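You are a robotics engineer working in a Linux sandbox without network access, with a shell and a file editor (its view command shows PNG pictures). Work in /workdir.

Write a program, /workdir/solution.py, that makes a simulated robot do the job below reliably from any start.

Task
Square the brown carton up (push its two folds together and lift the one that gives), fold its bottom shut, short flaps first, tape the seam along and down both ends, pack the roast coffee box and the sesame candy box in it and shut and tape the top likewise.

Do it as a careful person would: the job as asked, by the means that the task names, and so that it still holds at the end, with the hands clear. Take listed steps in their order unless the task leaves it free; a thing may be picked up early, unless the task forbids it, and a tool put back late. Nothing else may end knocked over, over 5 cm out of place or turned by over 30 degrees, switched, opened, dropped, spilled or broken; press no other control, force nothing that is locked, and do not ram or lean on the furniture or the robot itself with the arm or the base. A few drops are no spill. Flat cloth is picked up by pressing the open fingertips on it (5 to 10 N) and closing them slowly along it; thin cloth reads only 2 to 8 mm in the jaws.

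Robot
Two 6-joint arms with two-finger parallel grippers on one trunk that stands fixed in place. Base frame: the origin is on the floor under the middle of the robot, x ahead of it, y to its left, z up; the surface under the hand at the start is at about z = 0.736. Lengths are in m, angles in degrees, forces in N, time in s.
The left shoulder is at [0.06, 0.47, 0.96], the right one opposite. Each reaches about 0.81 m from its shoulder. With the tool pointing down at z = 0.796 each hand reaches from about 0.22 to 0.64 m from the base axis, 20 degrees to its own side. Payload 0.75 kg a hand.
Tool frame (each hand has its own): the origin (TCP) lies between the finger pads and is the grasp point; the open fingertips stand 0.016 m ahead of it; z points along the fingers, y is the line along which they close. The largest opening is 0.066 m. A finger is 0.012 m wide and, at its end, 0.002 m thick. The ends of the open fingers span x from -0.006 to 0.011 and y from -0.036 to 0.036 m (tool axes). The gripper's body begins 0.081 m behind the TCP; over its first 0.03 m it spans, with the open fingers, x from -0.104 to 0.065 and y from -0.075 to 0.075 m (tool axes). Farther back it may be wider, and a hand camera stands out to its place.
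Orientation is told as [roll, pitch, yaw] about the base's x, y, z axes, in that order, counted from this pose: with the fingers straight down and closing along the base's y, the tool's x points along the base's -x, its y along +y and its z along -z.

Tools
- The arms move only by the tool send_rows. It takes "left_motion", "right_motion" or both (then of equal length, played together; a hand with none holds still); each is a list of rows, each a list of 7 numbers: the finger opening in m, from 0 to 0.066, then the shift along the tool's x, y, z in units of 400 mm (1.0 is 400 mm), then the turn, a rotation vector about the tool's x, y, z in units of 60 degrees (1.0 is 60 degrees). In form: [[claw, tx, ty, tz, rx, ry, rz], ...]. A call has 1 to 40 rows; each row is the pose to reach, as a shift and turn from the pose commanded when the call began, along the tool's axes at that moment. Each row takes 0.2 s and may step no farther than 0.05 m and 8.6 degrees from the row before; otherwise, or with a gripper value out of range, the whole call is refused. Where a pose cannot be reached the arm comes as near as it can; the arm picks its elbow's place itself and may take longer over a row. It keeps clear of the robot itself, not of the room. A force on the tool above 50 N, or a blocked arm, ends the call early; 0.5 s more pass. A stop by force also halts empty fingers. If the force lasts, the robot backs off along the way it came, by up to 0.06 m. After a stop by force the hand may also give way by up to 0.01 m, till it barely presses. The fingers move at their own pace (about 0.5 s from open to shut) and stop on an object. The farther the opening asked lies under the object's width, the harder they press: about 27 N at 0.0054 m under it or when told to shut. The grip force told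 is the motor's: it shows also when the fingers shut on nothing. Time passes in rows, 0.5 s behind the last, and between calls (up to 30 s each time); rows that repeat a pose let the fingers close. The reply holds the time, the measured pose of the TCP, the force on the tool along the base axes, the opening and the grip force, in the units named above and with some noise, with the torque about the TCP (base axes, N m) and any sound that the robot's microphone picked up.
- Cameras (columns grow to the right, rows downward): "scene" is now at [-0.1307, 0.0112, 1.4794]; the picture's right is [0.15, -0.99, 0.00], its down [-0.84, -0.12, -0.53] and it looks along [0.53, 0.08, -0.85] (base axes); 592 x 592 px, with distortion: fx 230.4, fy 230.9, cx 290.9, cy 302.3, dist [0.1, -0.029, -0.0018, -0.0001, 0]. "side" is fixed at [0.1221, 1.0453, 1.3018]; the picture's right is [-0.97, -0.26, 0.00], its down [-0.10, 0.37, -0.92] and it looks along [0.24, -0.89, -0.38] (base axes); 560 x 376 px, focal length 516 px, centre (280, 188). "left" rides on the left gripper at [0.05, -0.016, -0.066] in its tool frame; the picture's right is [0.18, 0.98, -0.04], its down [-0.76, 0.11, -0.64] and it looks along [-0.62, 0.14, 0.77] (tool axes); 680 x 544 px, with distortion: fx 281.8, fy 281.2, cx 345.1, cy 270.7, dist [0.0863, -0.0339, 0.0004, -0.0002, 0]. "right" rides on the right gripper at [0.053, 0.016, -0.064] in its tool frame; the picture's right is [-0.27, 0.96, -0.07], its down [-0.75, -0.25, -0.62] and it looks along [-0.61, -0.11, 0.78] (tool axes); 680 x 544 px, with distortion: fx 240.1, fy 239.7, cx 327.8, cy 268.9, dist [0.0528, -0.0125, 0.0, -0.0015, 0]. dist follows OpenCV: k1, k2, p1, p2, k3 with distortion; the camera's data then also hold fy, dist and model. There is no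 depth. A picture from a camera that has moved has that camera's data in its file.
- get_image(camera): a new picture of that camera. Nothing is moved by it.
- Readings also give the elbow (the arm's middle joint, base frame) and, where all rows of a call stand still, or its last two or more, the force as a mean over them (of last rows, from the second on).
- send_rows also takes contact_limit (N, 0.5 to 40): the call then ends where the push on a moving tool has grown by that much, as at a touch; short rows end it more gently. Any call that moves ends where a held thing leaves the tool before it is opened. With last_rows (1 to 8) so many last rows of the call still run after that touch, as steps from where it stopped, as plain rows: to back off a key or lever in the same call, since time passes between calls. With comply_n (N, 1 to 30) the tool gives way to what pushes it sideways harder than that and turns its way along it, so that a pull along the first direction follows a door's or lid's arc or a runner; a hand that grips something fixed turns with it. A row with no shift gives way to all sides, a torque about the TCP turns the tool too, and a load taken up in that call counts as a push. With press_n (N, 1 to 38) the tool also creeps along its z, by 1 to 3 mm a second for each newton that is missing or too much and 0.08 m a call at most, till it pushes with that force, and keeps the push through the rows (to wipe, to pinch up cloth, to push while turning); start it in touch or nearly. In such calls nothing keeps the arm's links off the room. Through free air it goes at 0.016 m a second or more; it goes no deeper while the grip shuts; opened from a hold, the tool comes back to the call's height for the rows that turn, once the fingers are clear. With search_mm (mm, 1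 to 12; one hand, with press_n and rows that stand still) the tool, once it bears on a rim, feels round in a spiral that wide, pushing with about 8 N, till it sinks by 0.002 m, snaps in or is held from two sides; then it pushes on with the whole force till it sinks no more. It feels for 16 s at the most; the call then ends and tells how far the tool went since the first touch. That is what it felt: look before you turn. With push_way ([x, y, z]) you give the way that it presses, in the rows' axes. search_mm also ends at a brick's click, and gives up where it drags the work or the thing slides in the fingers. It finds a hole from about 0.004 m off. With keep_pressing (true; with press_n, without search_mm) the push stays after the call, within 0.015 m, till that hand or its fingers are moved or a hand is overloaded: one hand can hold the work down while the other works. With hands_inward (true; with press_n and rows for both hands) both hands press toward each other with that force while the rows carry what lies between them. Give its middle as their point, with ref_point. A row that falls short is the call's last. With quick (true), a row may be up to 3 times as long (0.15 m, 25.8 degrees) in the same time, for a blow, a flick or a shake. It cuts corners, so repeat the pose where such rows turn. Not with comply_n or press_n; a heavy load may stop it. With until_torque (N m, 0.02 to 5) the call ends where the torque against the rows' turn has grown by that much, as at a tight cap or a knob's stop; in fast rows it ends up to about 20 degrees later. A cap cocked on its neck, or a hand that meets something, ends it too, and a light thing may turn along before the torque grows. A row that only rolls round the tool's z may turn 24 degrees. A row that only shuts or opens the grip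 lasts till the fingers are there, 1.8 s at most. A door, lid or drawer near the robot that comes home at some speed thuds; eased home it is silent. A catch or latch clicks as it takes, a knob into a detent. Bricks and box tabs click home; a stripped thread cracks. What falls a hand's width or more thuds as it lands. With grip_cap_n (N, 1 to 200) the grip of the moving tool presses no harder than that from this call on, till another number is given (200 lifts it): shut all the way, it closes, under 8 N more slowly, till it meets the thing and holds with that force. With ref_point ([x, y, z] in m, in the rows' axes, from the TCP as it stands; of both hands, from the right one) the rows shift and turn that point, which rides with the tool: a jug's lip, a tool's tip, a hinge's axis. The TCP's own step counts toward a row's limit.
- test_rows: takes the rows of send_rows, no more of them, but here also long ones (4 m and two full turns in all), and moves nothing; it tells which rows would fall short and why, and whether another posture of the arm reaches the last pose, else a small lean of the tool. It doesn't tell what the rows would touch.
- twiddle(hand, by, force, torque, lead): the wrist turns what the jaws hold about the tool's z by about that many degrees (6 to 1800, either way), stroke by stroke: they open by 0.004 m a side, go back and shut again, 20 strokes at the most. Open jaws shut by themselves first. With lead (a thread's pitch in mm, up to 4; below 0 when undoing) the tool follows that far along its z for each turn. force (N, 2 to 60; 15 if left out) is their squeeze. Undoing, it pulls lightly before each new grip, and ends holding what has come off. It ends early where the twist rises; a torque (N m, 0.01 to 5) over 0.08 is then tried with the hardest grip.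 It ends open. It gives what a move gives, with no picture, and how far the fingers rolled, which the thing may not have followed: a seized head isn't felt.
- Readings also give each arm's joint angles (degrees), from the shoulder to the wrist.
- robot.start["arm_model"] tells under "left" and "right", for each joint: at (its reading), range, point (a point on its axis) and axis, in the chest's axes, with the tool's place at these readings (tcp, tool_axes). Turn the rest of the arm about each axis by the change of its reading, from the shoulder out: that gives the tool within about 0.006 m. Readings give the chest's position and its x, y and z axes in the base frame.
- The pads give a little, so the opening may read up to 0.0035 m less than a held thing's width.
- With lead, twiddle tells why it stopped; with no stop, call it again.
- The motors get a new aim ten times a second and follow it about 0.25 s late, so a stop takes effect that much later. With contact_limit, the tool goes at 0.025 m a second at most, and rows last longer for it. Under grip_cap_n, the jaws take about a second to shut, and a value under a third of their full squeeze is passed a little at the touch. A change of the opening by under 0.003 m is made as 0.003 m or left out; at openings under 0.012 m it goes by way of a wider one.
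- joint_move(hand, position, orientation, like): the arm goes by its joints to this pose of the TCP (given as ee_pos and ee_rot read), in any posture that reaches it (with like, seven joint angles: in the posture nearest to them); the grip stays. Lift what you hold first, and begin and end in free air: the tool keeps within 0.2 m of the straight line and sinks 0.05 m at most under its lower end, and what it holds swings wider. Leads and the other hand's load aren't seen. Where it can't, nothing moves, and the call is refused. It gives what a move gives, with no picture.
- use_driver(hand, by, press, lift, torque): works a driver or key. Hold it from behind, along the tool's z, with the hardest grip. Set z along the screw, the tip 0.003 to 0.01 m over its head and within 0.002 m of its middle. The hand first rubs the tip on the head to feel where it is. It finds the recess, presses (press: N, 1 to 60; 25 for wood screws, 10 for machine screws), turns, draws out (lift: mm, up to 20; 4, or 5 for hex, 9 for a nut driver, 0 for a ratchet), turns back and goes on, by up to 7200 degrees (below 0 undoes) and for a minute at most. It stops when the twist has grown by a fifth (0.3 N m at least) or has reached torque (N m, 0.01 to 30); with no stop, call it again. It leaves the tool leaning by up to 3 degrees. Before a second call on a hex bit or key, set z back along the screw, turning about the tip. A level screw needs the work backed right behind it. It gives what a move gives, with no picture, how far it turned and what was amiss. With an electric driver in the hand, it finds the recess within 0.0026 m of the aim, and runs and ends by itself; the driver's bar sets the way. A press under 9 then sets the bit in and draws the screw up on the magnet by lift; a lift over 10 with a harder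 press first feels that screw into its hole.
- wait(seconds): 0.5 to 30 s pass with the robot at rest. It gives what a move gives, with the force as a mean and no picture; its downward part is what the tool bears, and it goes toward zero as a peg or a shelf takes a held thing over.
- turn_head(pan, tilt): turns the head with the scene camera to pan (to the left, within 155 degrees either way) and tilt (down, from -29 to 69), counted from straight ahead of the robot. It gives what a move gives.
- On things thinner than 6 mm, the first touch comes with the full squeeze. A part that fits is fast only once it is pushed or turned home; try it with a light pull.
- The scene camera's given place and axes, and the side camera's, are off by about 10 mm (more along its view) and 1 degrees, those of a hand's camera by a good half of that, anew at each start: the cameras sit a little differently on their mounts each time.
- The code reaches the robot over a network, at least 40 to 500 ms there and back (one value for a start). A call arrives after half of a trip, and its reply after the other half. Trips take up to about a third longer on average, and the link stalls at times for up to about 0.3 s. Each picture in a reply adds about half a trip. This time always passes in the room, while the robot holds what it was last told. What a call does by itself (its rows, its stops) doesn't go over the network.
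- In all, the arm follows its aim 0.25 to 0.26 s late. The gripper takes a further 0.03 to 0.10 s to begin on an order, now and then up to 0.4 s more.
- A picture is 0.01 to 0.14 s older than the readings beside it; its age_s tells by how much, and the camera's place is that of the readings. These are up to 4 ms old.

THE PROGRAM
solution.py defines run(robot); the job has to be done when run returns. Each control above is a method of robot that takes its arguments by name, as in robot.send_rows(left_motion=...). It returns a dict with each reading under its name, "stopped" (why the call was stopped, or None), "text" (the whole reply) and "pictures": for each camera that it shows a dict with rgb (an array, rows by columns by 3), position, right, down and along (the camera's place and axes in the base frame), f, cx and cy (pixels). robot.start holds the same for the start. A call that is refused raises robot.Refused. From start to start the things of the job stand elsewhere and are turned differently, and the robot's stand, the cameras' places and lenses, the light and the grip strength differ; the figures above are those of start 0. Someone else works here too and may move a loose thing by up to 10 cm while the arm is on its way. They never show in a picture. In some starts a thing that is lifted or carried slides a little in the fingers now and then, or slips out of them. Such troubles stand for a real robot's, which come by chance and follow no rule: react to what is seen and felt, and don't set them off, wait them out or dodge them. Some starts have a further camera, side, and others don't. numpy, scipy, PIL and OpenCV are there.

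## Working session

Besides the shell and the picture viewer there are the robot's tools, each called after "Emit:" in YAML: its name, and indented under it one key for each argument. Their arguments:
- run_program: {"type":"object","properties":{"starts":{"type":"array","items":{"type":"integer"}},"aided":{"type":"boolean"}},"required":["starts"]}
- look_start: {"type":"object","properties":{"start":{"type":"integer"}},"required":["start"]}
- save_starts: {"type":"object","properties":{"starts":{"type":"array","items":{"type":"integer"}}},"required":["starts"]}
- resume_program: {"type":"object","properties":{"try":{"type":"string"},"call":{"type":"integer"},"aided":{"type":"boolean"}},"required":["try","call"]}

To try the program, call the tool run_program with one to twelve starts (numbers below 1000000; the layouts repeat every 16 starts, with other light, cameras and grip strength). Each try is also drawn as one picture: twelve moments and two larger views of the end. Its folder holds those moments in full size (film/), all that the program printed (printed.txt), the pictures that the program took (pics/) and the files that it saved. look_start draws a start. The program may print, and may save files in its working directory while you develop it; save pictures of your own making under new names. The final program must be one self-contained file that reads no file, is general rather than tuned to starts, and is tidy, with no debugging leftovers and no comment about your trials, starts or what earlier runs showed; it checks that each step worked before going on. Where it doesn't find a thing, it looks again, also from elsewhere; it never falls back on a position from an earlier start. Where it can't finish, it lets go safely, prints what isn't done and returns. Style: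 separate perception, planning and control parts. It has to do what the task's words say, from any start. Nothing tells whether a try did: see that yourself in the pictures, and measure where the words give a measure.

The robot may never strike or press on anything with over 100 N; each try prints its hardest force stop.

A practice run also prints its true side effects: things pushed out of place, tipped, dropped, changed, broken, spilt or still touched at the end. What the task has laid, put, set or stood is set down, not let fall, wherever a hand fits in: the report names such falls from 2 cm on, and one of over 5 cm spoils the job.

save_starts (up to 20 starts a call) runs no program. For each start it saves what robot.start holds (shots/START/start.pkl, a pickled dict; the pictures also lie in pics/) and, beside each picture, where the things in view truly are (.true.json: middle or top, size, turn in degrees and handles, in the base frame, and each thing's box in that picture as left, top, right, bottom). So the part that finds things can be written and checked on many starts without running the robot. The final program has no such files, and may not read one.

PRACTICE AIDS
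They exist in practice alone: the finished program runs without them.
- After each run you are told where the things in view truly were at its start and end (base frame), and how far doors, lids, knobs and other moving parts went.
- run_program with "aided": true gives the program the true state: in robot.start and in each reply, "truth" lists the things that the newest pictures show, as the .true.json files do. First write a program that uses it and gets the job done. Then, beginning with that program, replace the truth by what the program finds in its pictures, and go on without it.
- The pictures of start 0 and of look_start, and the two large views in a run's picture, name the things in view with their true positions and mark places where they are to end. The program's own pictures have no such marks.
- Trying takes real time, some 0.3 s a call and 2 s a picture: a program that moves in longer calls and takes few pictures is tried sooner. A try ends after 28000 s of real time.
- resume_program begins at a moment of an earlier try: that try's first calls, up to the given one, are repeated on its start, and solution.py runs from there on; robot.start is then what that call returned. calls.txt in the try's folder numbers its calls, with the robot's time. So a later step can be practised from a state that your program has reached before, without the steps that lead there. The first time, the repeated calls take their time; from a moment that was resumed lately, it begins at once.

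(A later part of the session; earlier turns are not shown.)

View /workdir/view/r0.png

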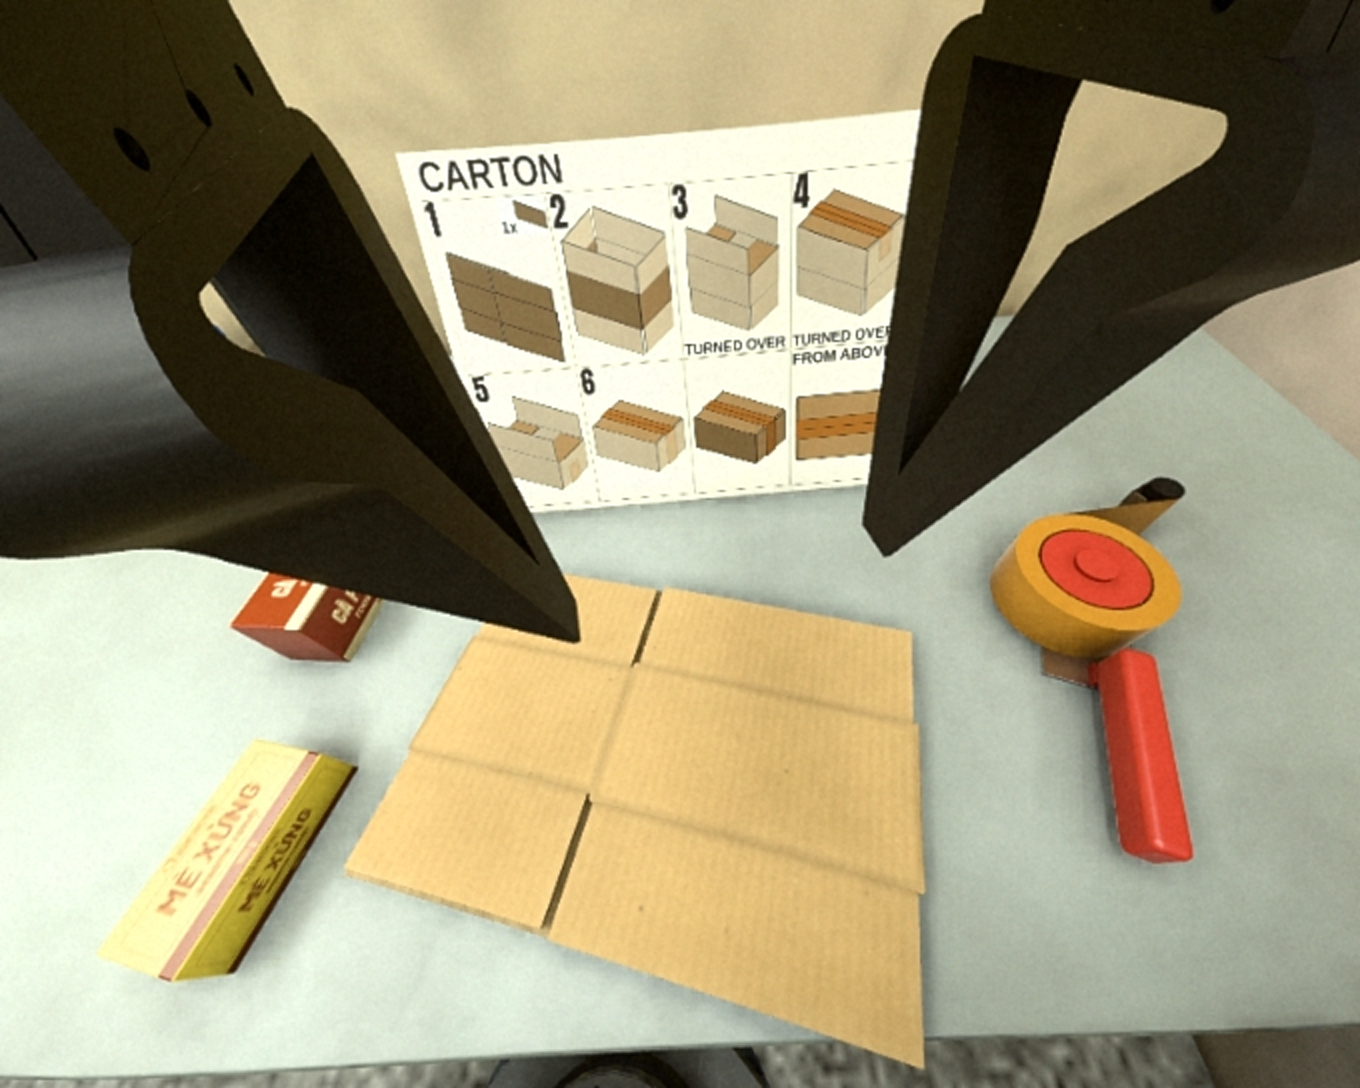

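View /workdir/view/scenes.png

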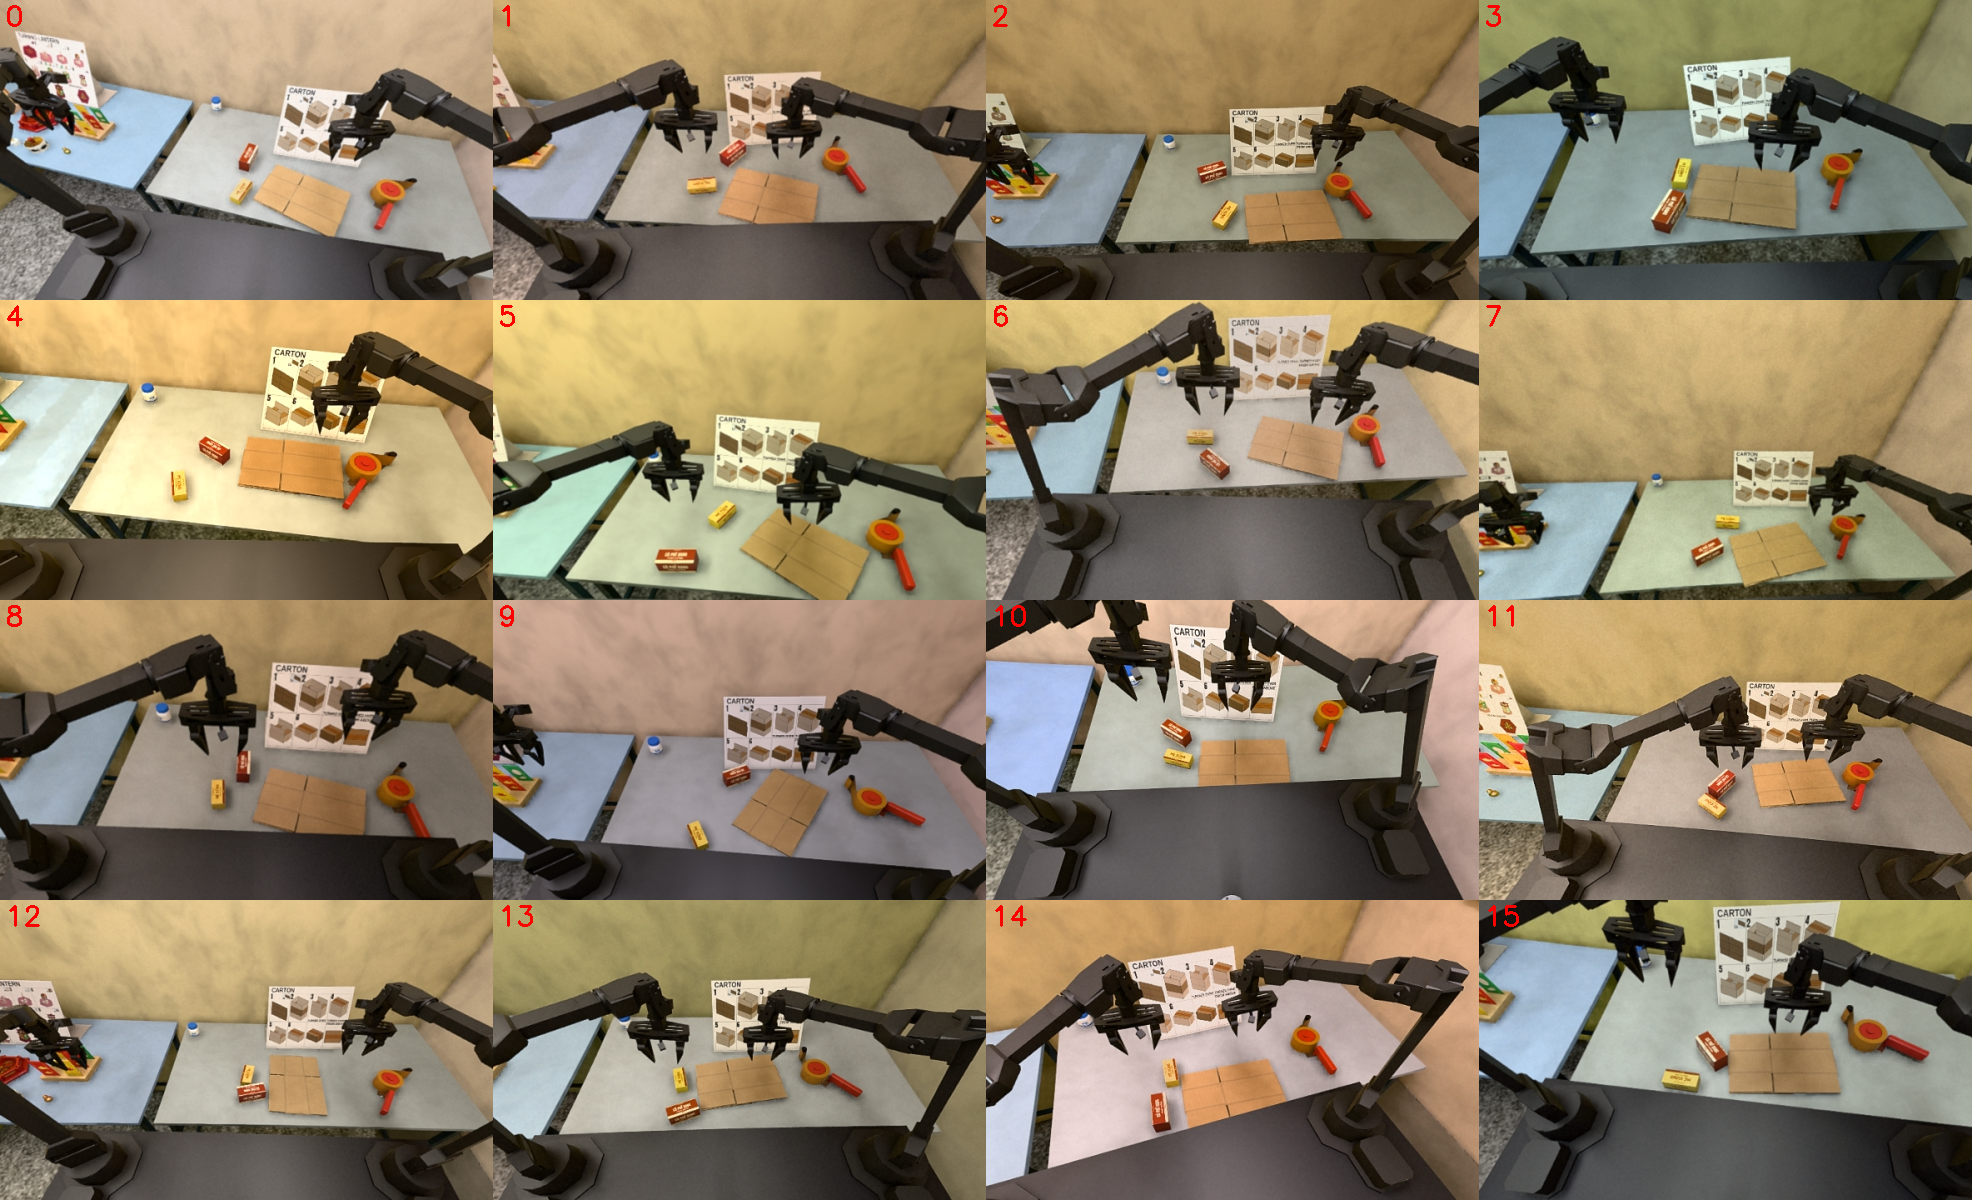

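```bash
cd /workdir; cat > dev/kin.py <<'E'
import numpy as np
from scipy.spatial.transform import Rotation as Rot
D=np.pi/180
R0=np.diag([-1.,1.,-1.])
def rot(axis,deg):
    a=np.asarray(axis,float); return Rot.from_rotvec(a/np.linalg.norm(a)*deg*D).as_matrix()
def rpy2R(r): return Rot.from_euler('xyz',r,degrees=True).as_matrix()@R0
def R2rpy(R): return Rot.from_matrix(R@R0).as_euler('xyz',degrees=True)
X,Y,Z=np.eye(3)
E
python3 - <<'E'
import sys; sys.path.insert(0,'dev')
from kin import *
import pickle
np.set_printoptions(precision=4,suppress=True)
for i in (0,1,5):
  s=pickle.load(open(f'shots/{i}/start.pkl','rb'))
  for h in('left','right'):
    m=s['arm_model'][h]
    P=np.array(m['point']+[m['tcp']]); A=np.array(m['axis']); T=np.array(m['tool_axes']).T
    q0=[0,0,0,90,0,0,0]
    for j in range(7):
        if j==2: continue
        R=rot(A[j],q0[j]-m['at'][j])
        P[j+1:]=(P[j+1:]-P[j])@R.T+P[j]; A[j+1:]=A[j+1:]@R.T; T=R@T
    print(h);print(P.T);print(A.T);print(T)
E
```

```text
left
[[ 0.06    0.06    0.06    0.1196  0.3196  0.4196  0.5244  0.6194]
 [ 0.47    0.47    0.47    0.47    0.47    0.47    0.47    0.47  ]
 [-0.048   0.      0.      0.2999  0.2999  0.3     0.3     0.3   ]]
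[[ 0.     -0.0001  0.     -0.0001 -1.     -0.0001 -1.    ]
 [ 0.      1.0001  0.      1.0001 -0.      1.     -0.    ]
 [-1.      0.      0.     -0.      0.0001  0.0001  0.0001]]
[[ 0.0006 -0.0001  1.    ]
 [-0.0007  1.      0.    ]
 [-1.     -0.0007  0.0007]]
right
[[ 0.06    0.06    0.06    0.1196  0.3195  0.4196  0.5243  0.6193]
 [-0.47   -0.47   -0.47   -0.47   -0.47   -0.47   -0.4699 -0.47  ]
 [-0.0481  0.      0.      0.3     0.2999  0.2999  0.2999  0.3   ]]
[[ 0.     -0.0001  0.     -0.0001  1.     -0.0001  1.    ]
 [ 0.      1.      0.      1.      0.      1.      0.    ]
 [ 1.      0.      0.     -0.     -0.0001 -0.     -0.0002]]
[[ 0.0006 -0.0001  1.    ]
 [ 0.0008  1.      0.    ]
 [-1.      0.0008  0.0006]]
left
[[ 0.06    0.06    0.06    0.1195  0.3196  0.4195  0.5242  0.6193]
 [ 0.47    0.47    0.47    0.47    0.47    0.47    0.4699  0.4699]
 [-0.0481  0.      0.      0.3     0.3     0.3     0.3     0.3001]]
[[ 0.      0.0001  0.      0.0001 -1.      0.0001 -1.    ]
 [ 0.      1.      0.      1.      0.      1.      0.0002]
 [-1.      0.      0.     -0.     -0.0001  0.     -0.    ]]
[[ 0.0008  0.0001  1.    ]
 [-0.0009  1.     -0.0002]
 [-1.     -0.0008  0.0008]]
right
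[[ 0.06    0.06    0.06    0.1195  0.3195  0.4195  0.5243  0.6193]
 [-0.47   -0.47   -0.47   -0.47   -0.47   -0.47   -0.47   -0.4701]
 [-0.048   0.      0.      0.3     0.3     0.3     0.3001  0.3001]]
[[ 0.      0.0001  0.      0.0001  1.      0.0001  1.    ]
 [ 0.      1.      0.      1.     -0.0001  1.     -0.0001]
 [ 1.      0.      0.      0.      0.     -0.0001  0.    ]]
[[ 0.0008  0.0001  1.    ]
 [ 0.0008  1.     -0.0001]
 [-1.      0.0008  0.0008]]
left
[[ 0.06    0.06    0.06    0.1196  0.3195  0.4196  0.5243  0.6193]
 [ 0.47    0.47    0.47    0.47    0.47    0.47    0.47    0.47  ]
 [-0.0481  0.      0.      0.3     0.3     0.3001  0.3001  0.3001]]
[[ 0.      0.0001  0.      0.0001 -1.     -0.     -1.    ]
 [ 0.      1.      0.      1.      0.0001  1.     -0.    ]
 [-1.      0.      0.     -0.     -0.0001  0.0001 -0.0001]]
[[ 0.0009 -0.0001  1.    ]
 [-0.0005  1.      0.    ]
 [-1.     -0.0006  0.0009]]
right
[[ 0.06    0.06    0.06    0.1195  0.3196  0.4195  0.5242  0.6193]
 [-0.47   -0.47   -0.47   -0.47   -0.4701 -0.47   -0.47   -0.47  ]
 [-0.048  -0.     -0.      0.3     0.3     0.3     0.3001  0.3002]]
[[ 0.     -0.      0.     -0.      1.     -0.      1.    ]
 [ 0.      1.      0.      1.     -0.      1.     -0.    ]
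 [ 1.      0.      0.     -0.      0.0001  0.0001  0.0001]]
[[ 0.0009 -0.      1.    ]
 [ 0.0009  1.     -0.    ]
 [-1.      0.0009  0.0009]]
```

```bash
cd /workdir; cat >> dev/kin.py <<'E'
SH={'left':np.array([0.06,0.47,0.96]),'right':np.array([0.06,-0.47,0.96])}
SG={'left':-1,'right':1}
LIM=np.array([[-175,175],[-104,70],[2,178],[-175,175],[-105,126],[-175,175]],float)
T0=np.array([[0,0,1.],[0,1,0],[-1,0,0]])
L1=np.hypot(0.05955,0.3); A1=np.degrees(np.arctan2(0.05955,0.3)); L2=0.3; L3=0.1997
def Rx(d):
    c,s=np.cos(d*D),np.sin(d*D); return np.array([[1,0,0],[0,c,-s],[0,s,c]])
def Ry(d):
    c,s=np.cos(d*D),np.sin(d*D); return np.array([[c,0,s],[0,1,0],[-s,0,c]])
def Rz(d):
    c,s=np.cos(d*D),np.sin(d*D); return np.array([[c,-s,0],[s,c,0],[0,0,1]])
def fk(h,q,full=False):
    s=SG[h]
    Ra=Rz(s*q[0])@Ry(q[1]); e=SH[h]+Ra@[0.05955,0,0.3]
    Rb=Ra@Ry(q[2]-90); w=e+Rb@[L2,0,0]
    Rc=Rb@Rx(s*q[3]); Rd=Rc@Ry(q[4])
    R=Rd@Rx(s*q[5])@T0
    p=w+R[:,2]*L3
    if full: return dict(p=p,R=R,e=e,w=w,Ra=Ra,Rb=Rb,Rc=Rc,Rd=Rd)
    return p,R
def ik(h,p,R,flip=False):
    s=SG[h]; w=np.asarray(p)-R[:,2]*L3-SH[h]
    a=np.degrees(np.arctan2(w[1],w[0])); r=np.hypot(w[0],w[1]); d=np.hypot(r,w[2])
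    if d>L1+L2-1e-4: return None
    b=np.degrees(np.arccos((L1*L1+d*d-L2*L2)/(2*L1*d))); c=np.degrees(np.arccos((L1*L1+L2*L2-d*d)/(2*L1*L2)))
    el=np.degrees(np.arctan2(w[2],r))
    q1=90-(el+b)-A1; q2=180-c+A1
    M=(Rz(a)@Ry(q1+q2-90)).T@R@T0.T
    q4=np.degrees(np.arccos(np.clip(M[0,0],-1,1)))
    q3=np.degrees(np.arctan2(M[1,0],-M[2,0])); q5=np.degrees(np.arctan2(M[0,1],M[0,2]))
    if flip: q4=-q4; q3+=180; q5+=180
    wr=lambda x:(x+180)%360-180
    return np.array([s*a,q1,q2,wr(s*q3),q4,wr(s*q5)])
def q6(q): return np.delete(np.array(q,float),2)
def q7(q): return [float(v) for v in np.insert(q,2,0)]
def unit(v):
    v=np.asarray(v,float); return v/np.linalg.norm(v)
def frame(z,x=None,y=None):
    z=unit(z)
    if x is not None:
        x=unit(x-z*np.dot(x,z)); y=np.cross(z,x)
    else:
        y=unit(y-z*np.dot(y,z)); x=np.cross(y,z)
    return np.c_[x,y,z]
E
python3 - <<'E'
import sys; sys.path.insert(0,'dev')
from kin import *
import pickle
np.set_printoptions(precision=4,suppress=True)
s=pickle.load(open(f'shots/1/start.pkl','rb'))
for h in('left','right'):
    q=q6(s[h+'_joint angles']); p,R=fk(h,q); print(p,R2rpy(R),s[h+'_ee_pos'],s[h+'_ee_rot'],ik(h,p,R),q)
    for k in range(3):
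        q=np.random.uniform([-90,-50,20,-170,5,-170],[90,60,120,170,100,170]); p,R=fk(h,q); print(abs(ik(h,p,R)-q).max(), abs(fk(h,ik(h,p,R,True))[1]-R).max())
E
cat > solution.py <<'E'
import sys, os, time
print(os.getcwd(), os.listdir('.'), sys.path, os.path.exists('/workdir/dev/kin.py'))
E
cat dev/kin.py >> solution.py
cat >> solution.py <<'E'
def run(robot):
    print([a for a in dir(robot) if not a.startswith('_')])
    t=time.time()
    r=robot.send_rows(right_motion=[[0.066,0,0,-0.02,0,0,0]])
    print(time.time()-t, r.keys(), list(r['pictures'])); print(r['text'])
    r=robot.test_rows(right_motion=[[0.066,0,0,-0.02,0,0,0],[0.066,-2,0,-0.02,0,0,0]]); print(r)
    # look at the tape gun
    c=np.array([0.45,-0.55,0.765])
    for p,z,x in [((0.42,-0.53,0.90),(-0.5,0,-1),(-1,0,0)),((0.50,-0.56,0.85),(-0.3,0,-1),(-1,0,0)),((0.47,-0.40,0.82),(0,-0.3,-1),(0,1,0)),((0.45,-0.68,0.82),(0,0.3,-1),(0,-1,0)),((0.5,-0.24,0.88),(0.8,0,-1),(-1,0,0))]:
        R=frame(z,x=np.array(x,float))
        t=time.time()
        try:
            r=robot.joint_move(hand='right',position=list(p),orientation=list(R2rpy(R)),like=q7(ik('right',p,R)))
        except robot.Refused as e:
            print('refused',e); continue
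        print(time.time()-t,p,R2rpy(R),r['text'])
        t=time.time()
        r=robot.get_image(camera='right'); print(time.time()-t)
        r=robot.get_image(camera='scene')
    print(r['text']); print(r.get('truth'))
E
```

```text
[0.3159 0.1595 1.0494] [ 1.0772  0.8942 -0.1916] [0.316, 0.1591, 1.0497] [1.0, 0.8, -0.2] [50.5  9.3 80.2  0.  91.9 50.3] [50.5  9.3 80.2  0.  91.9 50.3]
3.552713678800501e-14 2.220446049250313e-16
2.4868995751603507e-14 5.551115123125783e-16
2.842170943040401e-14 2.220446049250313e-16
[ 0.3314 -0.1214  1.0045] [-1.1789  0.9275  0.2905] [0.3314, -0.121, 1.0043] [-1.2, 0.9, 0.3] [52.1 17.7 76.8  0.  87.  51.8] [52.1 17.7 76.8  0.  87.  51.8]
2.842170943040401e-14 5.273559366969494e-16
2.842170943040401e-14 3.3306690738754696e-16
2.842170943040401e-14 3.3306690738754696e-16
```

Emit:
run_program:
  starts: [0]
  aided: true

```text
start 0: the program ran to its end; ended at 18 s after 17 calls; force stops 0; side effects: none; picture: runs/002_start0/film.png
truly, at the start (base frame, m): brown carton middle [0.424, -0.119, 0.738], turned -112.0 degrees; roast coffee box middle [0.576, 0.081, 0.768], turned -14.0 degrees; brown carton inside top [0.383, -0.102, 0.815], turned -112.0 degrees; sesame candy box middle [0.372, 0.085, 0.758], turned -21.0 degrees; brown carton back wall middle [0.366, -0.257, 0.747], turned to 178.0 degrees (shut 90.0, open 0.0); brown carton back bottom flap middle [0.284, -0.223, 0.747], turned to 0.0 degrees (shut 90.0, open 0.0); brown carton back top flap middle [0.449, -0.291, 0.747], turned to 0.0 degrees (shut 90.0, open 0.0); brown carton front bottom flap middle [0.342, -0.085, 0.738], turned to 0.0 degrees (shut 90.0, open 0.0); brown carton left wall middle [0.437, -0.086, 0.744], turned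 to 2.0 degrees (shut 90.0, open 0.0); brown carton left bottom flap middle [0.359, -0.054, 0.744], turned to 0.0 degrees (shut 90.0, open 0.0); brown carton front top flap middle [0.506, -0.153, 0.738], turned to 0.0 degrees (shut 90.0, open 0.0); brown carton left top flap middle [0.516, -0.119, 0.744], turned to 0.0 degrees (shut 90.0, open 0.0); yellow lantern pane middle [0.6, 0.912, 0.791], turned -97.0 degrees; red tape gun middle [0.418, -0.532, 0.765], turned -29.0 degrees; carton leaflet middle [0.728, -0.26, 0.869], turned -95.0 degrees; red lantern pane middle [0.652, 0.905, 0.791], turned -97.0 degrees
truly, at the end (base frame, m): brown carton middle [0.424, -0.119, 0.738], turned -112.0 degrees; roast coffee box middle [0.576, 0.081, 0.768], turned -14.0 degrees; brown carton inside top [0.383, -0.102, 0.815], turned -112.0 degrees; sesame candy box middle [0.372, 0.085, 0.758], turned -21.0 degrees; brown carton back top flap middle [0.449, -0.291, 0.747], turned to 0.0 degrees (shut 90.0, open 0.0); brown carton front top flap middle [0.506, -0.153, 0.738], turned to 0.0 degrees (shut 90.0, open 0.0); brown carton back wall middle [0.366, -0.257, 0.747], turned to 178.0 degrees (shut 90.0, open 0.0); brown carton left top flap middle [0.516, -0.119, 0.744], turned to 0.0 degrees (shut 90.0, open 0.0); brown carton left wall middle [0.437, -0.086, 0.744], turned to 2.0 degrees (shut 90.0, open 0.0); carton leaflet middle [0.728, -0.26, 0.869], turned -95.0 degrees; brown carton back bottom flap middle [0.284, -0.223, 0.747], turned to 0.0 degrees (shut 90.0, open 0.0); brown carton front bottom flap middle [0.342, -0.085, 0.738], turned to 0.0 degrees (shut 90.0, open 0.0); brown carton left bottom flap middle [0.359, -0.054, 0.744], turned to 0.0 degrees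 (shut 90.0, open 0.0); red tape gun middle [0.451, -0.538, 0.765], turned -35.0 degrees; yellow lantern pane middle [0.6, 0.912, 0.791], turned -97.0 degrees; red lantern pane middle [0.652, 0.905, 0.791], turned -97.0 degrees
truly, parts that move: brown carton back wall turns from 90 (shut) to 0 (open) degrees: 178 at the start, 178 to 178 on the way, 178 at the end; brown carton back bottom flap turns from 90 (shut) to 0 (open) degrees: 0 at the start, 0 to 0 on the way, 0 at the end; brown carton back top flap turns from 90 (shut) to 0 (open) degrees: 0 at the start, 0 to 0 on the way, 0 at the end; brown carton front bottom flap turns from 90 (shut) to 0 (open) degrees: 0 at the start, 0 to 0 on the way, 0 at the end; brown carton left wall turns from 90 (shut) to 0 (open) degrees: 2 at the start, 2 to 2 on the way, 2 at the end; brown carton left bottom flap turns from 90 (shut) to 0 (open) degrees: 0 at the start, 0 to 0 on the way, 0 at the end; brown carton front top flap turns from 90 (shut) to 0 (open) degrees: 0 at the start, 0 to 0 on the way, 0 at the end; brown carton left top flap turns from 90 (shut) to 0 (open) degrees: 0 at the start, 0 to 0 on the way, 0 at the end
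 'centre': [0.372, 0.085, 0.758], 'size': [0.118, 0.054, 0.043], 'yaw': -21.0, 'tilt': 0, 'foot_top_z': [0.736, 0.779]}, {'name': 'brown carton back top flap', 'centre': [0.449, -0.291, 0.747], 'handles': [[0.476, -0.303, 0.747]], 'moves': 'turns', 'axis': [0.38, 0.92, 0.0], 'pivot': [0.413, -0.277, 0.747], 'now': 0.0, 'shut_open': [90.0, 0.0]}, {'name': 'brown carton front top flap', 'centre': [0.506, -0.153, 0.738], 'handles': [[0.533, -0.164, 0.738]], 'moves': 'turns', 'axis': [-0.38, -0.92, 0.0], 'pivot': [0.471, -0.138, 0.738], 'now': 0.0, 'shut_open': [90.0, 0.0]}, {'name': 'brown carton back wall', 'centre': [0.366, -0.257, 0.747], 'moves': 'turns', 'axis': [-0.92, 0.38, 0.0], 'pivot': [0.324, -0.359, 0.745], 'now': 178.0, 'shut_open': [90.0, 0.0]}, {'name': 'brown carton left top flap', 'centre': [0.516, -0.119, 0.744], 'handles': [[0.543, -0.13, 0.744]], 'moves': 'turns', 'axis': [0.38, 0.92, -0.03], 'pivot': [0.48, -0.104, 0.744], 'now': 0.0, 'shut_open': [90.0, 0.0]}, {'name': 'brown carton left wall', 'centre': [0.437, -0.086, 0.744], 'moves': 'turns', 'axis': [-0.92, 0.38, 0.0], 'pivot': [0.409, -0.156, 0.745], 'now': 2.0, 'shut_open': [90.0, 0.0]}, {'name': 'carton leaflet', 'centre': [0.728, -0.26, 0.869], 'size': [0.42, 0.193, 0.265], 'yaw': -95.0, 'tilt': 0, 'foot_top_z': [0.736, 1.002]}, {'name': 'brown carton back bottom flap', 'centre': [0.284, -0.223, 0.747], 'handles': [[0.243, -0.245, 0.747]], 'moves': 'turns', 'axis': [-0.38, -0.92, 0.0], 'pivot': [0.32, -0.238, 0.747], 'now': 0.0, 'shut_open': [90.0, 0.0]}, {'name': 'brown carton front bottom flap', 'centre': [0.342, -0.085, 0.738], 'handles': [[0.328, -0.041, 0.738]], 'moves': 'turns', 'axis': [0.38, 0.92, 0.0], 'pivot': [0.377, -0.1, 0.738], 'now': 0.0, 'shut_open': [90.0, 0.0]}, {'name': 'brown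 carton left bottom flap', 'centre': [0.359, -0.054, 0.744], 'handles': [[0.322, -0.065, 0.745]], 'moves': 'turns', 'axis': [-0.38, -0.92, 0.03], 'pivot': [0.394, -0.069, 0.744], 'now': 0.0, 'shut_open': [90.0, 0.0]}, {'name': 'red tape gun', 'centre': [0.451, -0.538, 0.765], 'size': [0.307, 0.125, 0.058], 'yaw': -35.0, 'tilt': 0, 'foot_top_z': [0.736, 0.794], 'handles': [[0.364, -0.499, 0.765]]}, {'name': 'yellow lantern pane', 'centre': [0.6, 0.912, 0.791], 'size': [0.061, 0.003, 0.103], 'yaw': -97.0, 'tilt': 2, 'foot_top_z': [0.74, 0.843]}, {'name': 'red lantern pane', 'centre': [0.652, 0.905, 0.791], 'size': [0.061, 0.003, 0.103], 'yaw': -97.0, 'tilt': 2, 'foot_top_z': [0.74, 0.843]}]
```

```bash
cd /workdir; ls -R runs/002_start0; cut -c1-600 runs/002_start0/printed.txt | head -120; cat runs/002_start0/calls.txt
```

```text
runs/002_start0:
calls.txt
film
film.png
pics
printed.txt
solution.py

runs/002_start0/film:
00_0s.png
01_3s.png
02_3s.png
03_5s.png
04_5s.png
05_9s.png
06_9s.png
07_13s.png
08_13s.png
09_18s.png
10_18s.png
11_18s.png

runs/002_start0/pics:
000_left.json
000_left.png
000_right.json
000_right.png
000_scene.json
000_scene.png
000_side.json
000_side.png
004_right.json
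004_right.png
005_scene.json
005_scene.png
007_right.json
007_right.png
008_scene.json
008_scene.png
010_right.json
010_right.png
011_scene.json
011_scene.png
013_right.json
013_right.png
014_scene.json
014_scene.png
016_right.json
016_right.png
017_scene.json
017_scene.png
['Refused', 'start']
0.5470850467681885 dict_keys(['stopped', 'text', 'time_s', 'left_ee_pos', 'left_ee_rot', 'left_ft_force', 'left_ft_torque', 'left_finger_gap', 'left_gripper_force', 'left_joint angles', 'left_elbow', 'right_ee_pos', 'right_ee_rot', 'right_ft_force', 'right_ft_torque', 'right_finger_gap', 'right_gripper_force', 'right_joint angles', 'right_elbow', "right joints allow a turn about the tool's z of", 'chest position', 'chest axes', 'head pan, tilt', 'truth', 'pictures']) []
time_s: 0.9
left_ee_pos: [0.3508, 0.687, 1.0255]
left_ee_rot: [-0.8, 1.3, 0.2]
left_ft_force: [0.0, -1.2, 0.5]
left_ft_torque: [0.05, -0.07, 0.02]
left_finger_gap: 0.0659
left_gripper_force: 0.1
left_joint angles: [-36.7, 2.0, 0.0, 94.3, -0.1, 85.3, -36.5]
left_elbow: [0.1159, 0.5121, 1.2581]
right_ee_pos: [0.3457, -0.2337, 1.0568]
right_ee_rot: [-1.1, 1.3, -0.4]
right_ft_force: [-3.6, -3.2, -2.5]
right_ft_torque: [0.1, -0.01, 0.0]
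right_finger_gap: 0.0659
right_gripper_force: 0.1
right_joint angles: [39.6, 3.3, 0.0, 86.6, 0.0, 91.8, 40.0]
right_elbow: [0.1191, -0.4211, 1.256]
right joints allow a turn about the tool's z of: [130.0, -210.0]
chest position: [0.0001, 0.0, 0.9601]
chest axes: [[1.0, 0.0, 0.0], [0.0, 1.0, 0.0], [0.0, 0.0, 1.0]]
head pan, tilt: [8.4, 57.8]
{'stopped': None, 'text': 'right hand would fall short: row 2 (row 2: the arm is stretched; short by 0.627 m and 0.0 degrees; no clear posture reaches the last pose from here)', 'right hand would fall short': 'row 2 (row 2: the arm is stretched; short by 0.627 m and 0.0 degrees; no clear posture reaches the last pose from here)', 'truth': [{'name': 'brown carton', 'centre': [0.424, -0.119, 0.738], 'size': [0.22, 0.101, 0.004], 'yaw': -112.0, 'tilt': 0, 'foot_top_z': [0.736, 0.74]}, {'name': 'roast coffee box', 'centre': [0.576, 0.081, 0.768], 'size': [0.129, 0.056, 0.064], 'yaw': -14.0, 'tilt'
1.1830995082855225 (0.42, -0.53, 0.9) [ 0.         26.56505118  0.        ] time_s: 2.9
left_ee_pos: [0.3509, 0.687, 1.0255]
left_ee_rot: [-0.8, 1.3, 0.2]
left_ft_force: [-0.3, -0.3, -1.2]
left_ft_torque: [0.04, -0.06, 0.02]
left_finger_gap: 0.0659
left_gripper_force: 0.1
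left_joint angles: [-36.7, 2.0, 0.0, 94.3, -0.1, 85.3, -36.5]
left_elbow: [0.1159, 0.5121, 1.2581]
right_ee_pos: [0.4194, -0.5292, 0.8975]
right_ee_rot: [-0.2, 26.8, -0.2]
right_ft_force: [0.4, 0.7, 2.0]
right_ft_torque: [0.01, 0.08, -0.09]
right_finger_gap: 0.0659
right_gripper_force: 0.0
right_joint angles: [-7.5, 25.5, 0.0, 90.1, -3.4, 91.1, -6.6]
right_elbow: [0.2409, -0.494, 1.2051]
chest position: [0.0001, 0.0, 0.9601]
chest axes: [[1.0, 0.0, 0.0], [0.0, 1.0, 0.0], [0.0, 0.0, 1.0]]
head pan, tilt: [8.4, 57.8]
0.9270174503326416
0.7986977100372314 (0.5, -0.56, 0.85) [ 0.         16.69924423  0.        ] time_s: 4.8
left_ee_pos: [0.3508, 0.687, 1.0255]
left_ee_rot: [-0.8, 1.3, 0.2]
left_ft_force: [0.0, -0.1, -1.4]
left_ft_torque: [0.06, -0.09, -0.01]
left_finger_gap: 0.0659
left_gripper_force: 0.0
left_joint angles: [-36.7, 2.0, 0.0, 94.3, -0.1, 85.3, -36.5]
left_elbow: [0.1159, 0.5121, 1.2581]
right_ee_pos: [0.4927, -0.558, 0.8435]
right_ee_rot: [0.1, 18.3, 0.2]
right_ft_force: [-7.2, 1.1, 0.7]
right_ft_torque: [-0.07, 0.1, -0.01]
right_finger_gap: 0.0659
right_gripper_force: 0.0
right_joint angles: [-10.1, 38.0, 0.0, 77.0, -3.1, 83.1, -9.5]
right_elbow: [0.2881, -0.511, 1.1599]
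chest position: [0.0001, 0.0, 0.9601]
chest axes: [[1.0, 0.0, 0.0], [0.0, 1.0, 0.0], [0.0, 0.0, 1.0]]
head pan, tilt: [8.4, 57.8]
0.7009015083312988
1.6098875999450684 (0.47, -0.4, 0.82) [  0.         -16.69924423 -90.        ] time_s: 8.0
left_ee_pos: [0.3508, 0.687, 1.0255]
left_ee_rot: [-0.8, 1.3, 0.2]
left_ft_force: [1.0, -0.6, -1.3]
left_ft_torque: [0.04, -0.02, 0.02]
left_finger_gap: 0.0659
left_gripper_force: 0.1
left_joint angles: [-36.7, 2.0, 0.0, 94.3, -0.1, 85.3, -36.5]
left_elbow: [0.1159, 0.5121, 1.2581]
right_ee_pos: [0.4656, -0.4023, 0.8075]
right_ee_rot: [-1.9, -16.9, -89.2]
right_ft_force: [6.2, 1.8, -2.5]
right_ft_torque: [0.05, 0.12, 0.02]
right_finger_gap: 0.0659
right_gripper_force: 0.0
right_joint angles: [17.0, 29.7, 0.0, 100.2, -18.4, 58.2, 117.3]
right_elbow: [0.2521, -0.412, 1.191]
chest position: [0.0001, 0.0, 0.9601]
chest axes: [[1.0, 0.0, 0.0], [0.0, 1.0, 0.0], [0.0, 0.0, 1.0]]
head pan, tilt: [8.4, 57.8]
0.6969983577728271
2.8780245780944824 (0.45, -0.68, 0.82) [  0.         -16.69924423  90.        ] time_s: 12.8
left_ee_pos: [0.3508, 0.687, 1.0255]
left_ee_rot: [-0.8, 1.3, 0.2]
left_ft_force: [0.3, -0.9, -0.2]
left_ft_torque: [0.04, -0.02, -0.01]
left_finger_gap: 0.0659
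left_gripper_force: 0.0
left_joint angles: [-36.7, 2.0, 0.0, 94.3, -0.1, 85.3, -36.5]
left_elbow: [0.1159, 0.5121, 1.2581]
right_ee_pos: [0.4456, -0.6749, 0.8128]
right_ee_rot: [1.5, -17.0, 89.5]
right_ft_force: [-5.5, 4.5, 0.6]
right_ft_torque: [-0.03, 0.01, -0.01]
right_finger_gap: 0.0659
right_gripper_force: 0.0
right_joint angles: [-34.0, 35.2, 0.0, 88.6, 14.3, 67.7, -130.6]
right_elbow: [0.244, -0.594, 1.1709]
chest position: [0.0001, 0.0, 0.9601]
chest axes: [[1.0, 0.0, 0.0], [0.0, 1.0, 0.0], [0.0, 0.0, 1.0]]
head pan, tilt: [8.4, 57.8]
0.7451300621032715
2.4792518615722656 (0.5, -0.24, 0.88) [  0.         -38.65980825   0.        ] time_s: 17.1
left_ee_pos: [0.3508, 0.687, 1.0255]
left_ee_rot: [-0.8, 1.3, 0.2]
left_ft_force: [-0.2, -0.1, 0.2]
left_ft_torque: [-0.01, -0.03, 0.01]
left_finger_gap: 0.0659
left_gripper_force: 0.1
left_joint angles: [-36.7, 2.0, 0.0, 94.3, -0.1, 85.3, -36.5]
left_elbow: [0.1159, 0.5121, 1.2581]
right_ee_pos: [0.4978, -0.2438, 0.8647]
right_ee_rot: [-1.5, -37.1, 0.7]
1 0.9 s send_rows
2 1.1 s test_rows
3 2.9 s joint_move
4 3.1 s get_image
5 3.5 s get_image
6 4.8 s joint_move
7 5.0 s get_image
8 5.4 s get_image
9 8.0 s joint_move
10 8.3 s get_image
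11 8.6 s get_image
12 12.8 s joint_move
13 13.0 s get_image
14 13.4 s get_image
15 17.1 s joint_move
16 17.3 s get_image
17 17.6 s get_image
```

View /workdir/runs/002_start0/film.png

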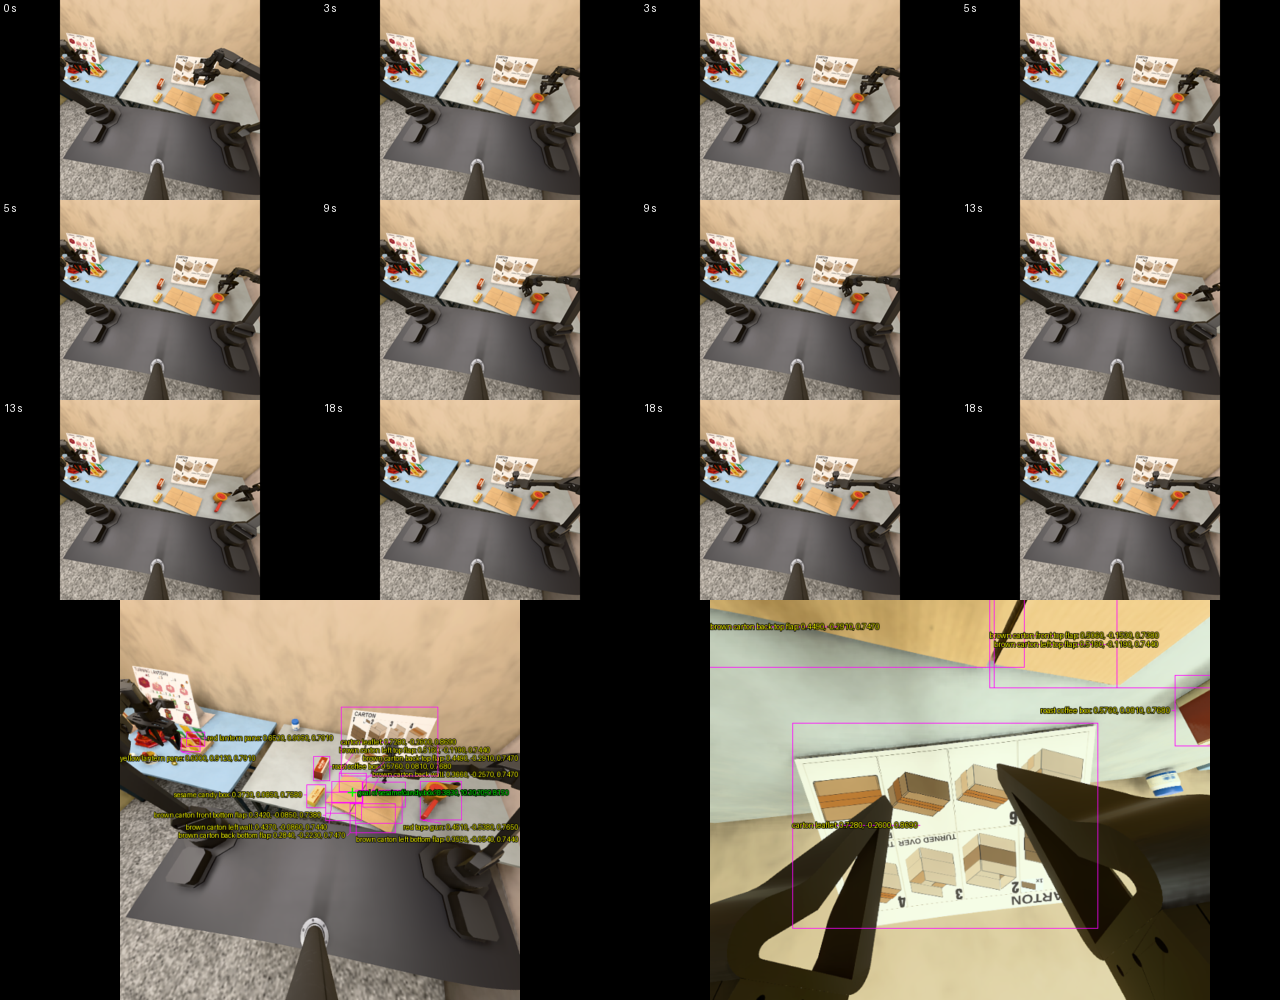

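```bash
cd /workdir; cat > dev/mont.py <<'E'
#!/usr/bin/env python3
"""mont.py out cols width files... (suffix :r = rotate 180, :x0,y0,x1,y1 = crop)"""
import sys,cv2,numpy as np,os
out,cols,w=sys.argv[1],int(sys.argv[2]),int(sys.argv[3]); T=[]
crop=os.environ.get('CROP')
for f in sys.argv[4:]:
    parts=f.split(':'); im=cv2.imread(parts[0])
    if crop and len(parts)==1: parts.append(crop)
    for o in parts[1:]:
        if o=='r': im=im[::-1,::-1]
        elif o: x0,y0,x1,y1=map(int,o.split(',')); im=im[y0:y1,x0:x1]
    s=w/im.shape[1]; im=cv2.resize(im,(w,int(im.shape[0]*s)),interpolation=cv2.INTER_CUBIC if s>1 else cv2.INTER_AREA)
    cv2.putText(im,os.path.basename(parts[0])[:-4],(3,14),0,0.5,(0,0,255),1); T.append(im)
h=max(t.shape[0] for t in T); T=[np.pad(t,((0,h-t.shape[0]),(0,0),(0,0))) for t in T]
while len(T)%cols: T.append(T[0]*0)
cv2.imwrite(out,np.vstack([np.hstack(T[i:i+cols]) for i in range(0,len(T),cols)]))
E
chmod +x dev/mont.py; P=runs/002_start0/pics; dev/mont.py view/a.png 2 850 $P/004_right.png:r $P/007_right.png:r $P/010_right.png:r $P/013_right.png:r
```

```text
(no output)
```

View /workdir/view/a.png

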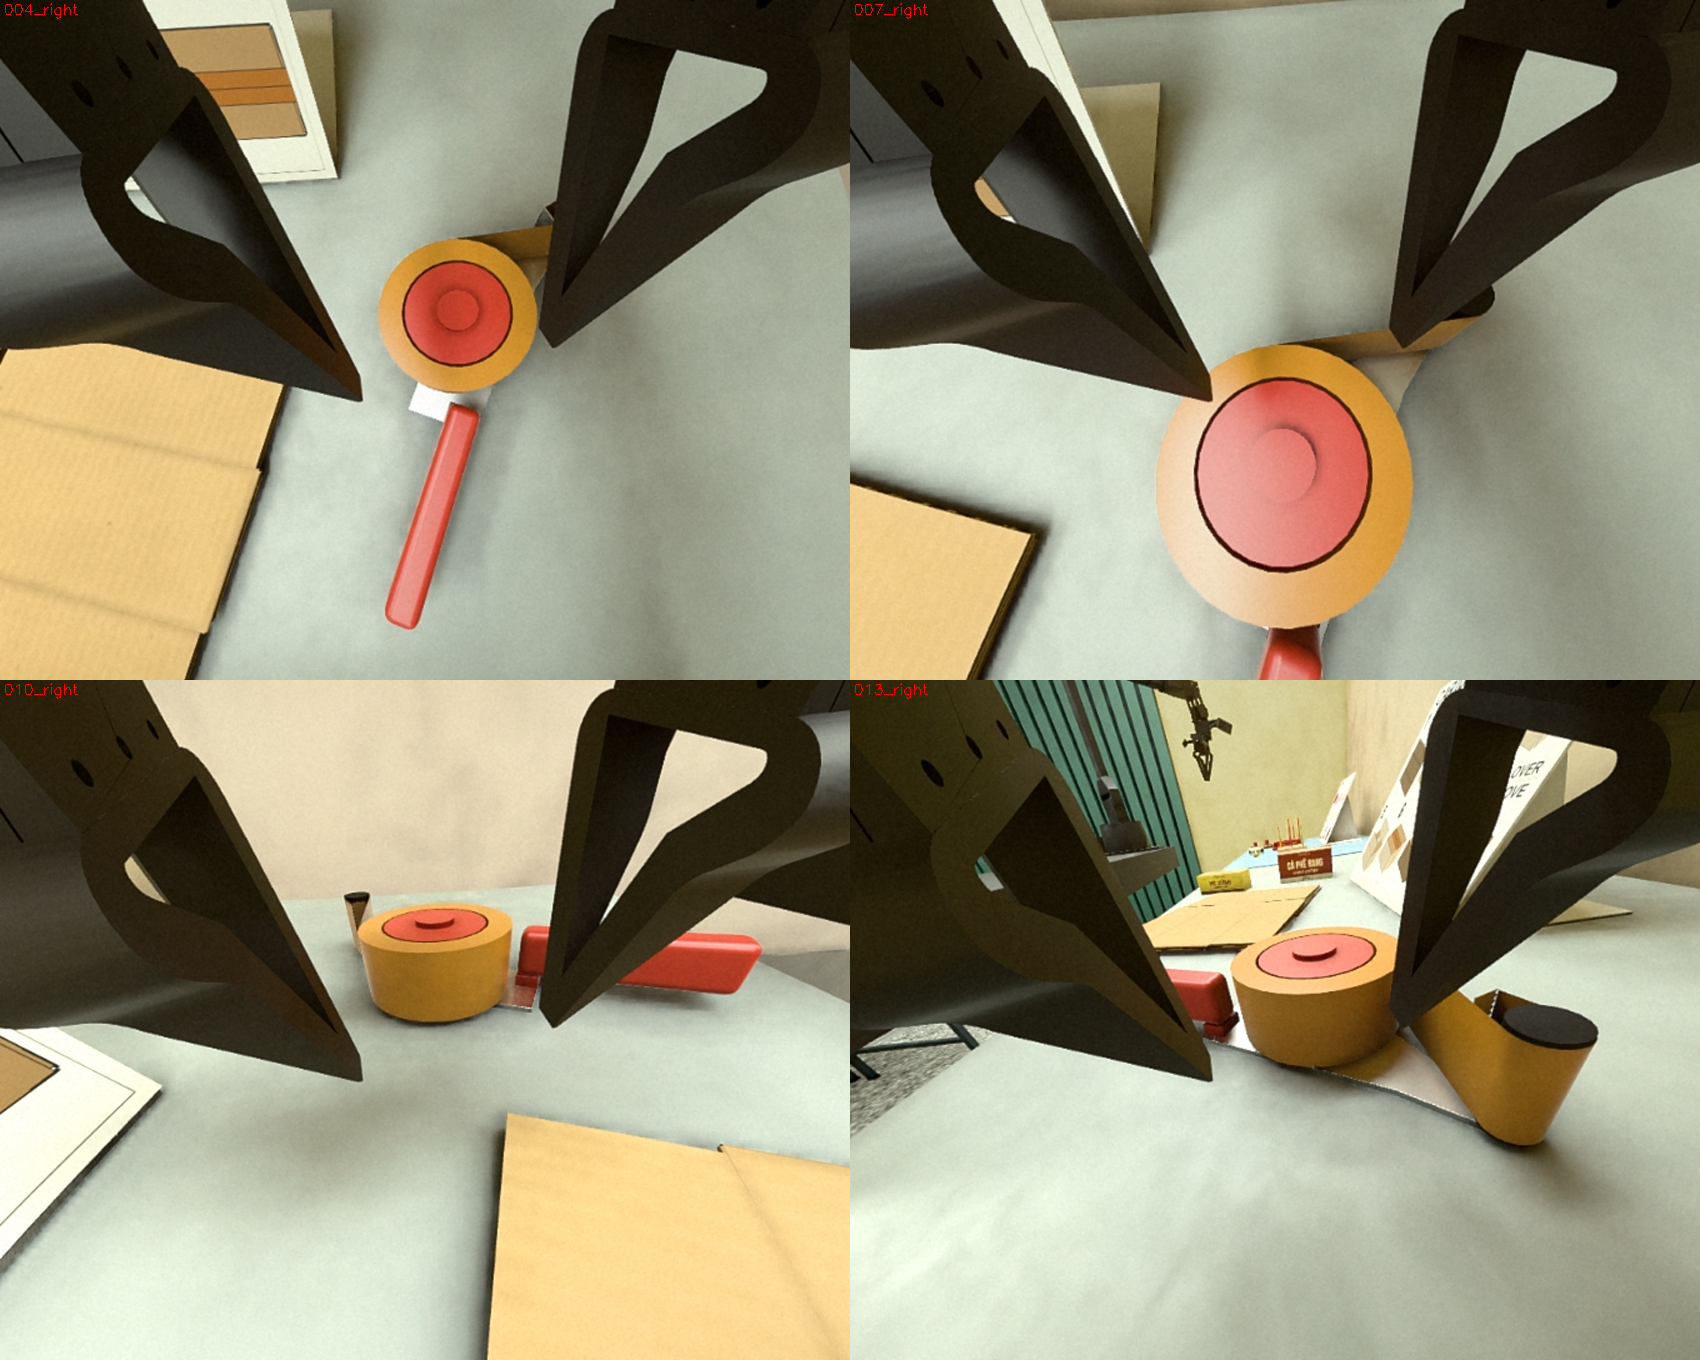

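```bash
cd /workdir; cat > solution.py <<'E'
import sys; sys.path.insert(0,'/workdir/dev')
from kin import *
def run(robot):
    s=robot.start; pic=s['pictures']['right']
    Rt=rpy2R(s['right_ee_rot']); pt=np.array(s['right_ee_pos'])
    cp=Rt.T@(pic['position']-pt)
    def look(cam,target,xdir,tiltv=0.3):
        v=unit([-tiltv,-0.1,1])
        F=frame(np.array(target)-cam,x=np.array(xdir,float)); G=frame(v,x=X)
        R=F@G.T; p=np.array(cam)-R@cp
        try: r=robot.joint_move(hand='right',position=list(p),orientation=list(R2rpy(R)),like=q7(ik('right',p,R)))
        except Exception as e: print('refused',e); return
        r=robot.get_image(camera='right')
        g=[t for t in r['truth'] if 'gun' in t['name']]
        print(p.round(3),g)
        return g[0] if g else None
    g=look(np.array([0.42,-0.53,1.0]),[0.42,-0.53,0.7],-X)
    g=look(np.array([0.50,-0.56,0.95]),[0.5,-0.56,0.7],-X)
    n=np.array(g['centre'])+Rz(g['yaw'])@[0.14,-0.0,0]
    look(n+[0,0,0.13],n,-X)
    look(n+[-0.03,0,0.13],n+[-0.03,0,0],-X)
    look(n+[-0.06,-0.08,0.10],n,[-1,-1,0],0.45)
    look(n+[0.0,-0.10,0.10],n,[0,-1,0],0.45)
    look(n+[0.04,-0.07,0.12],n,[0.3,-1,0],0.45)
E
```

```text
(no output)
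```

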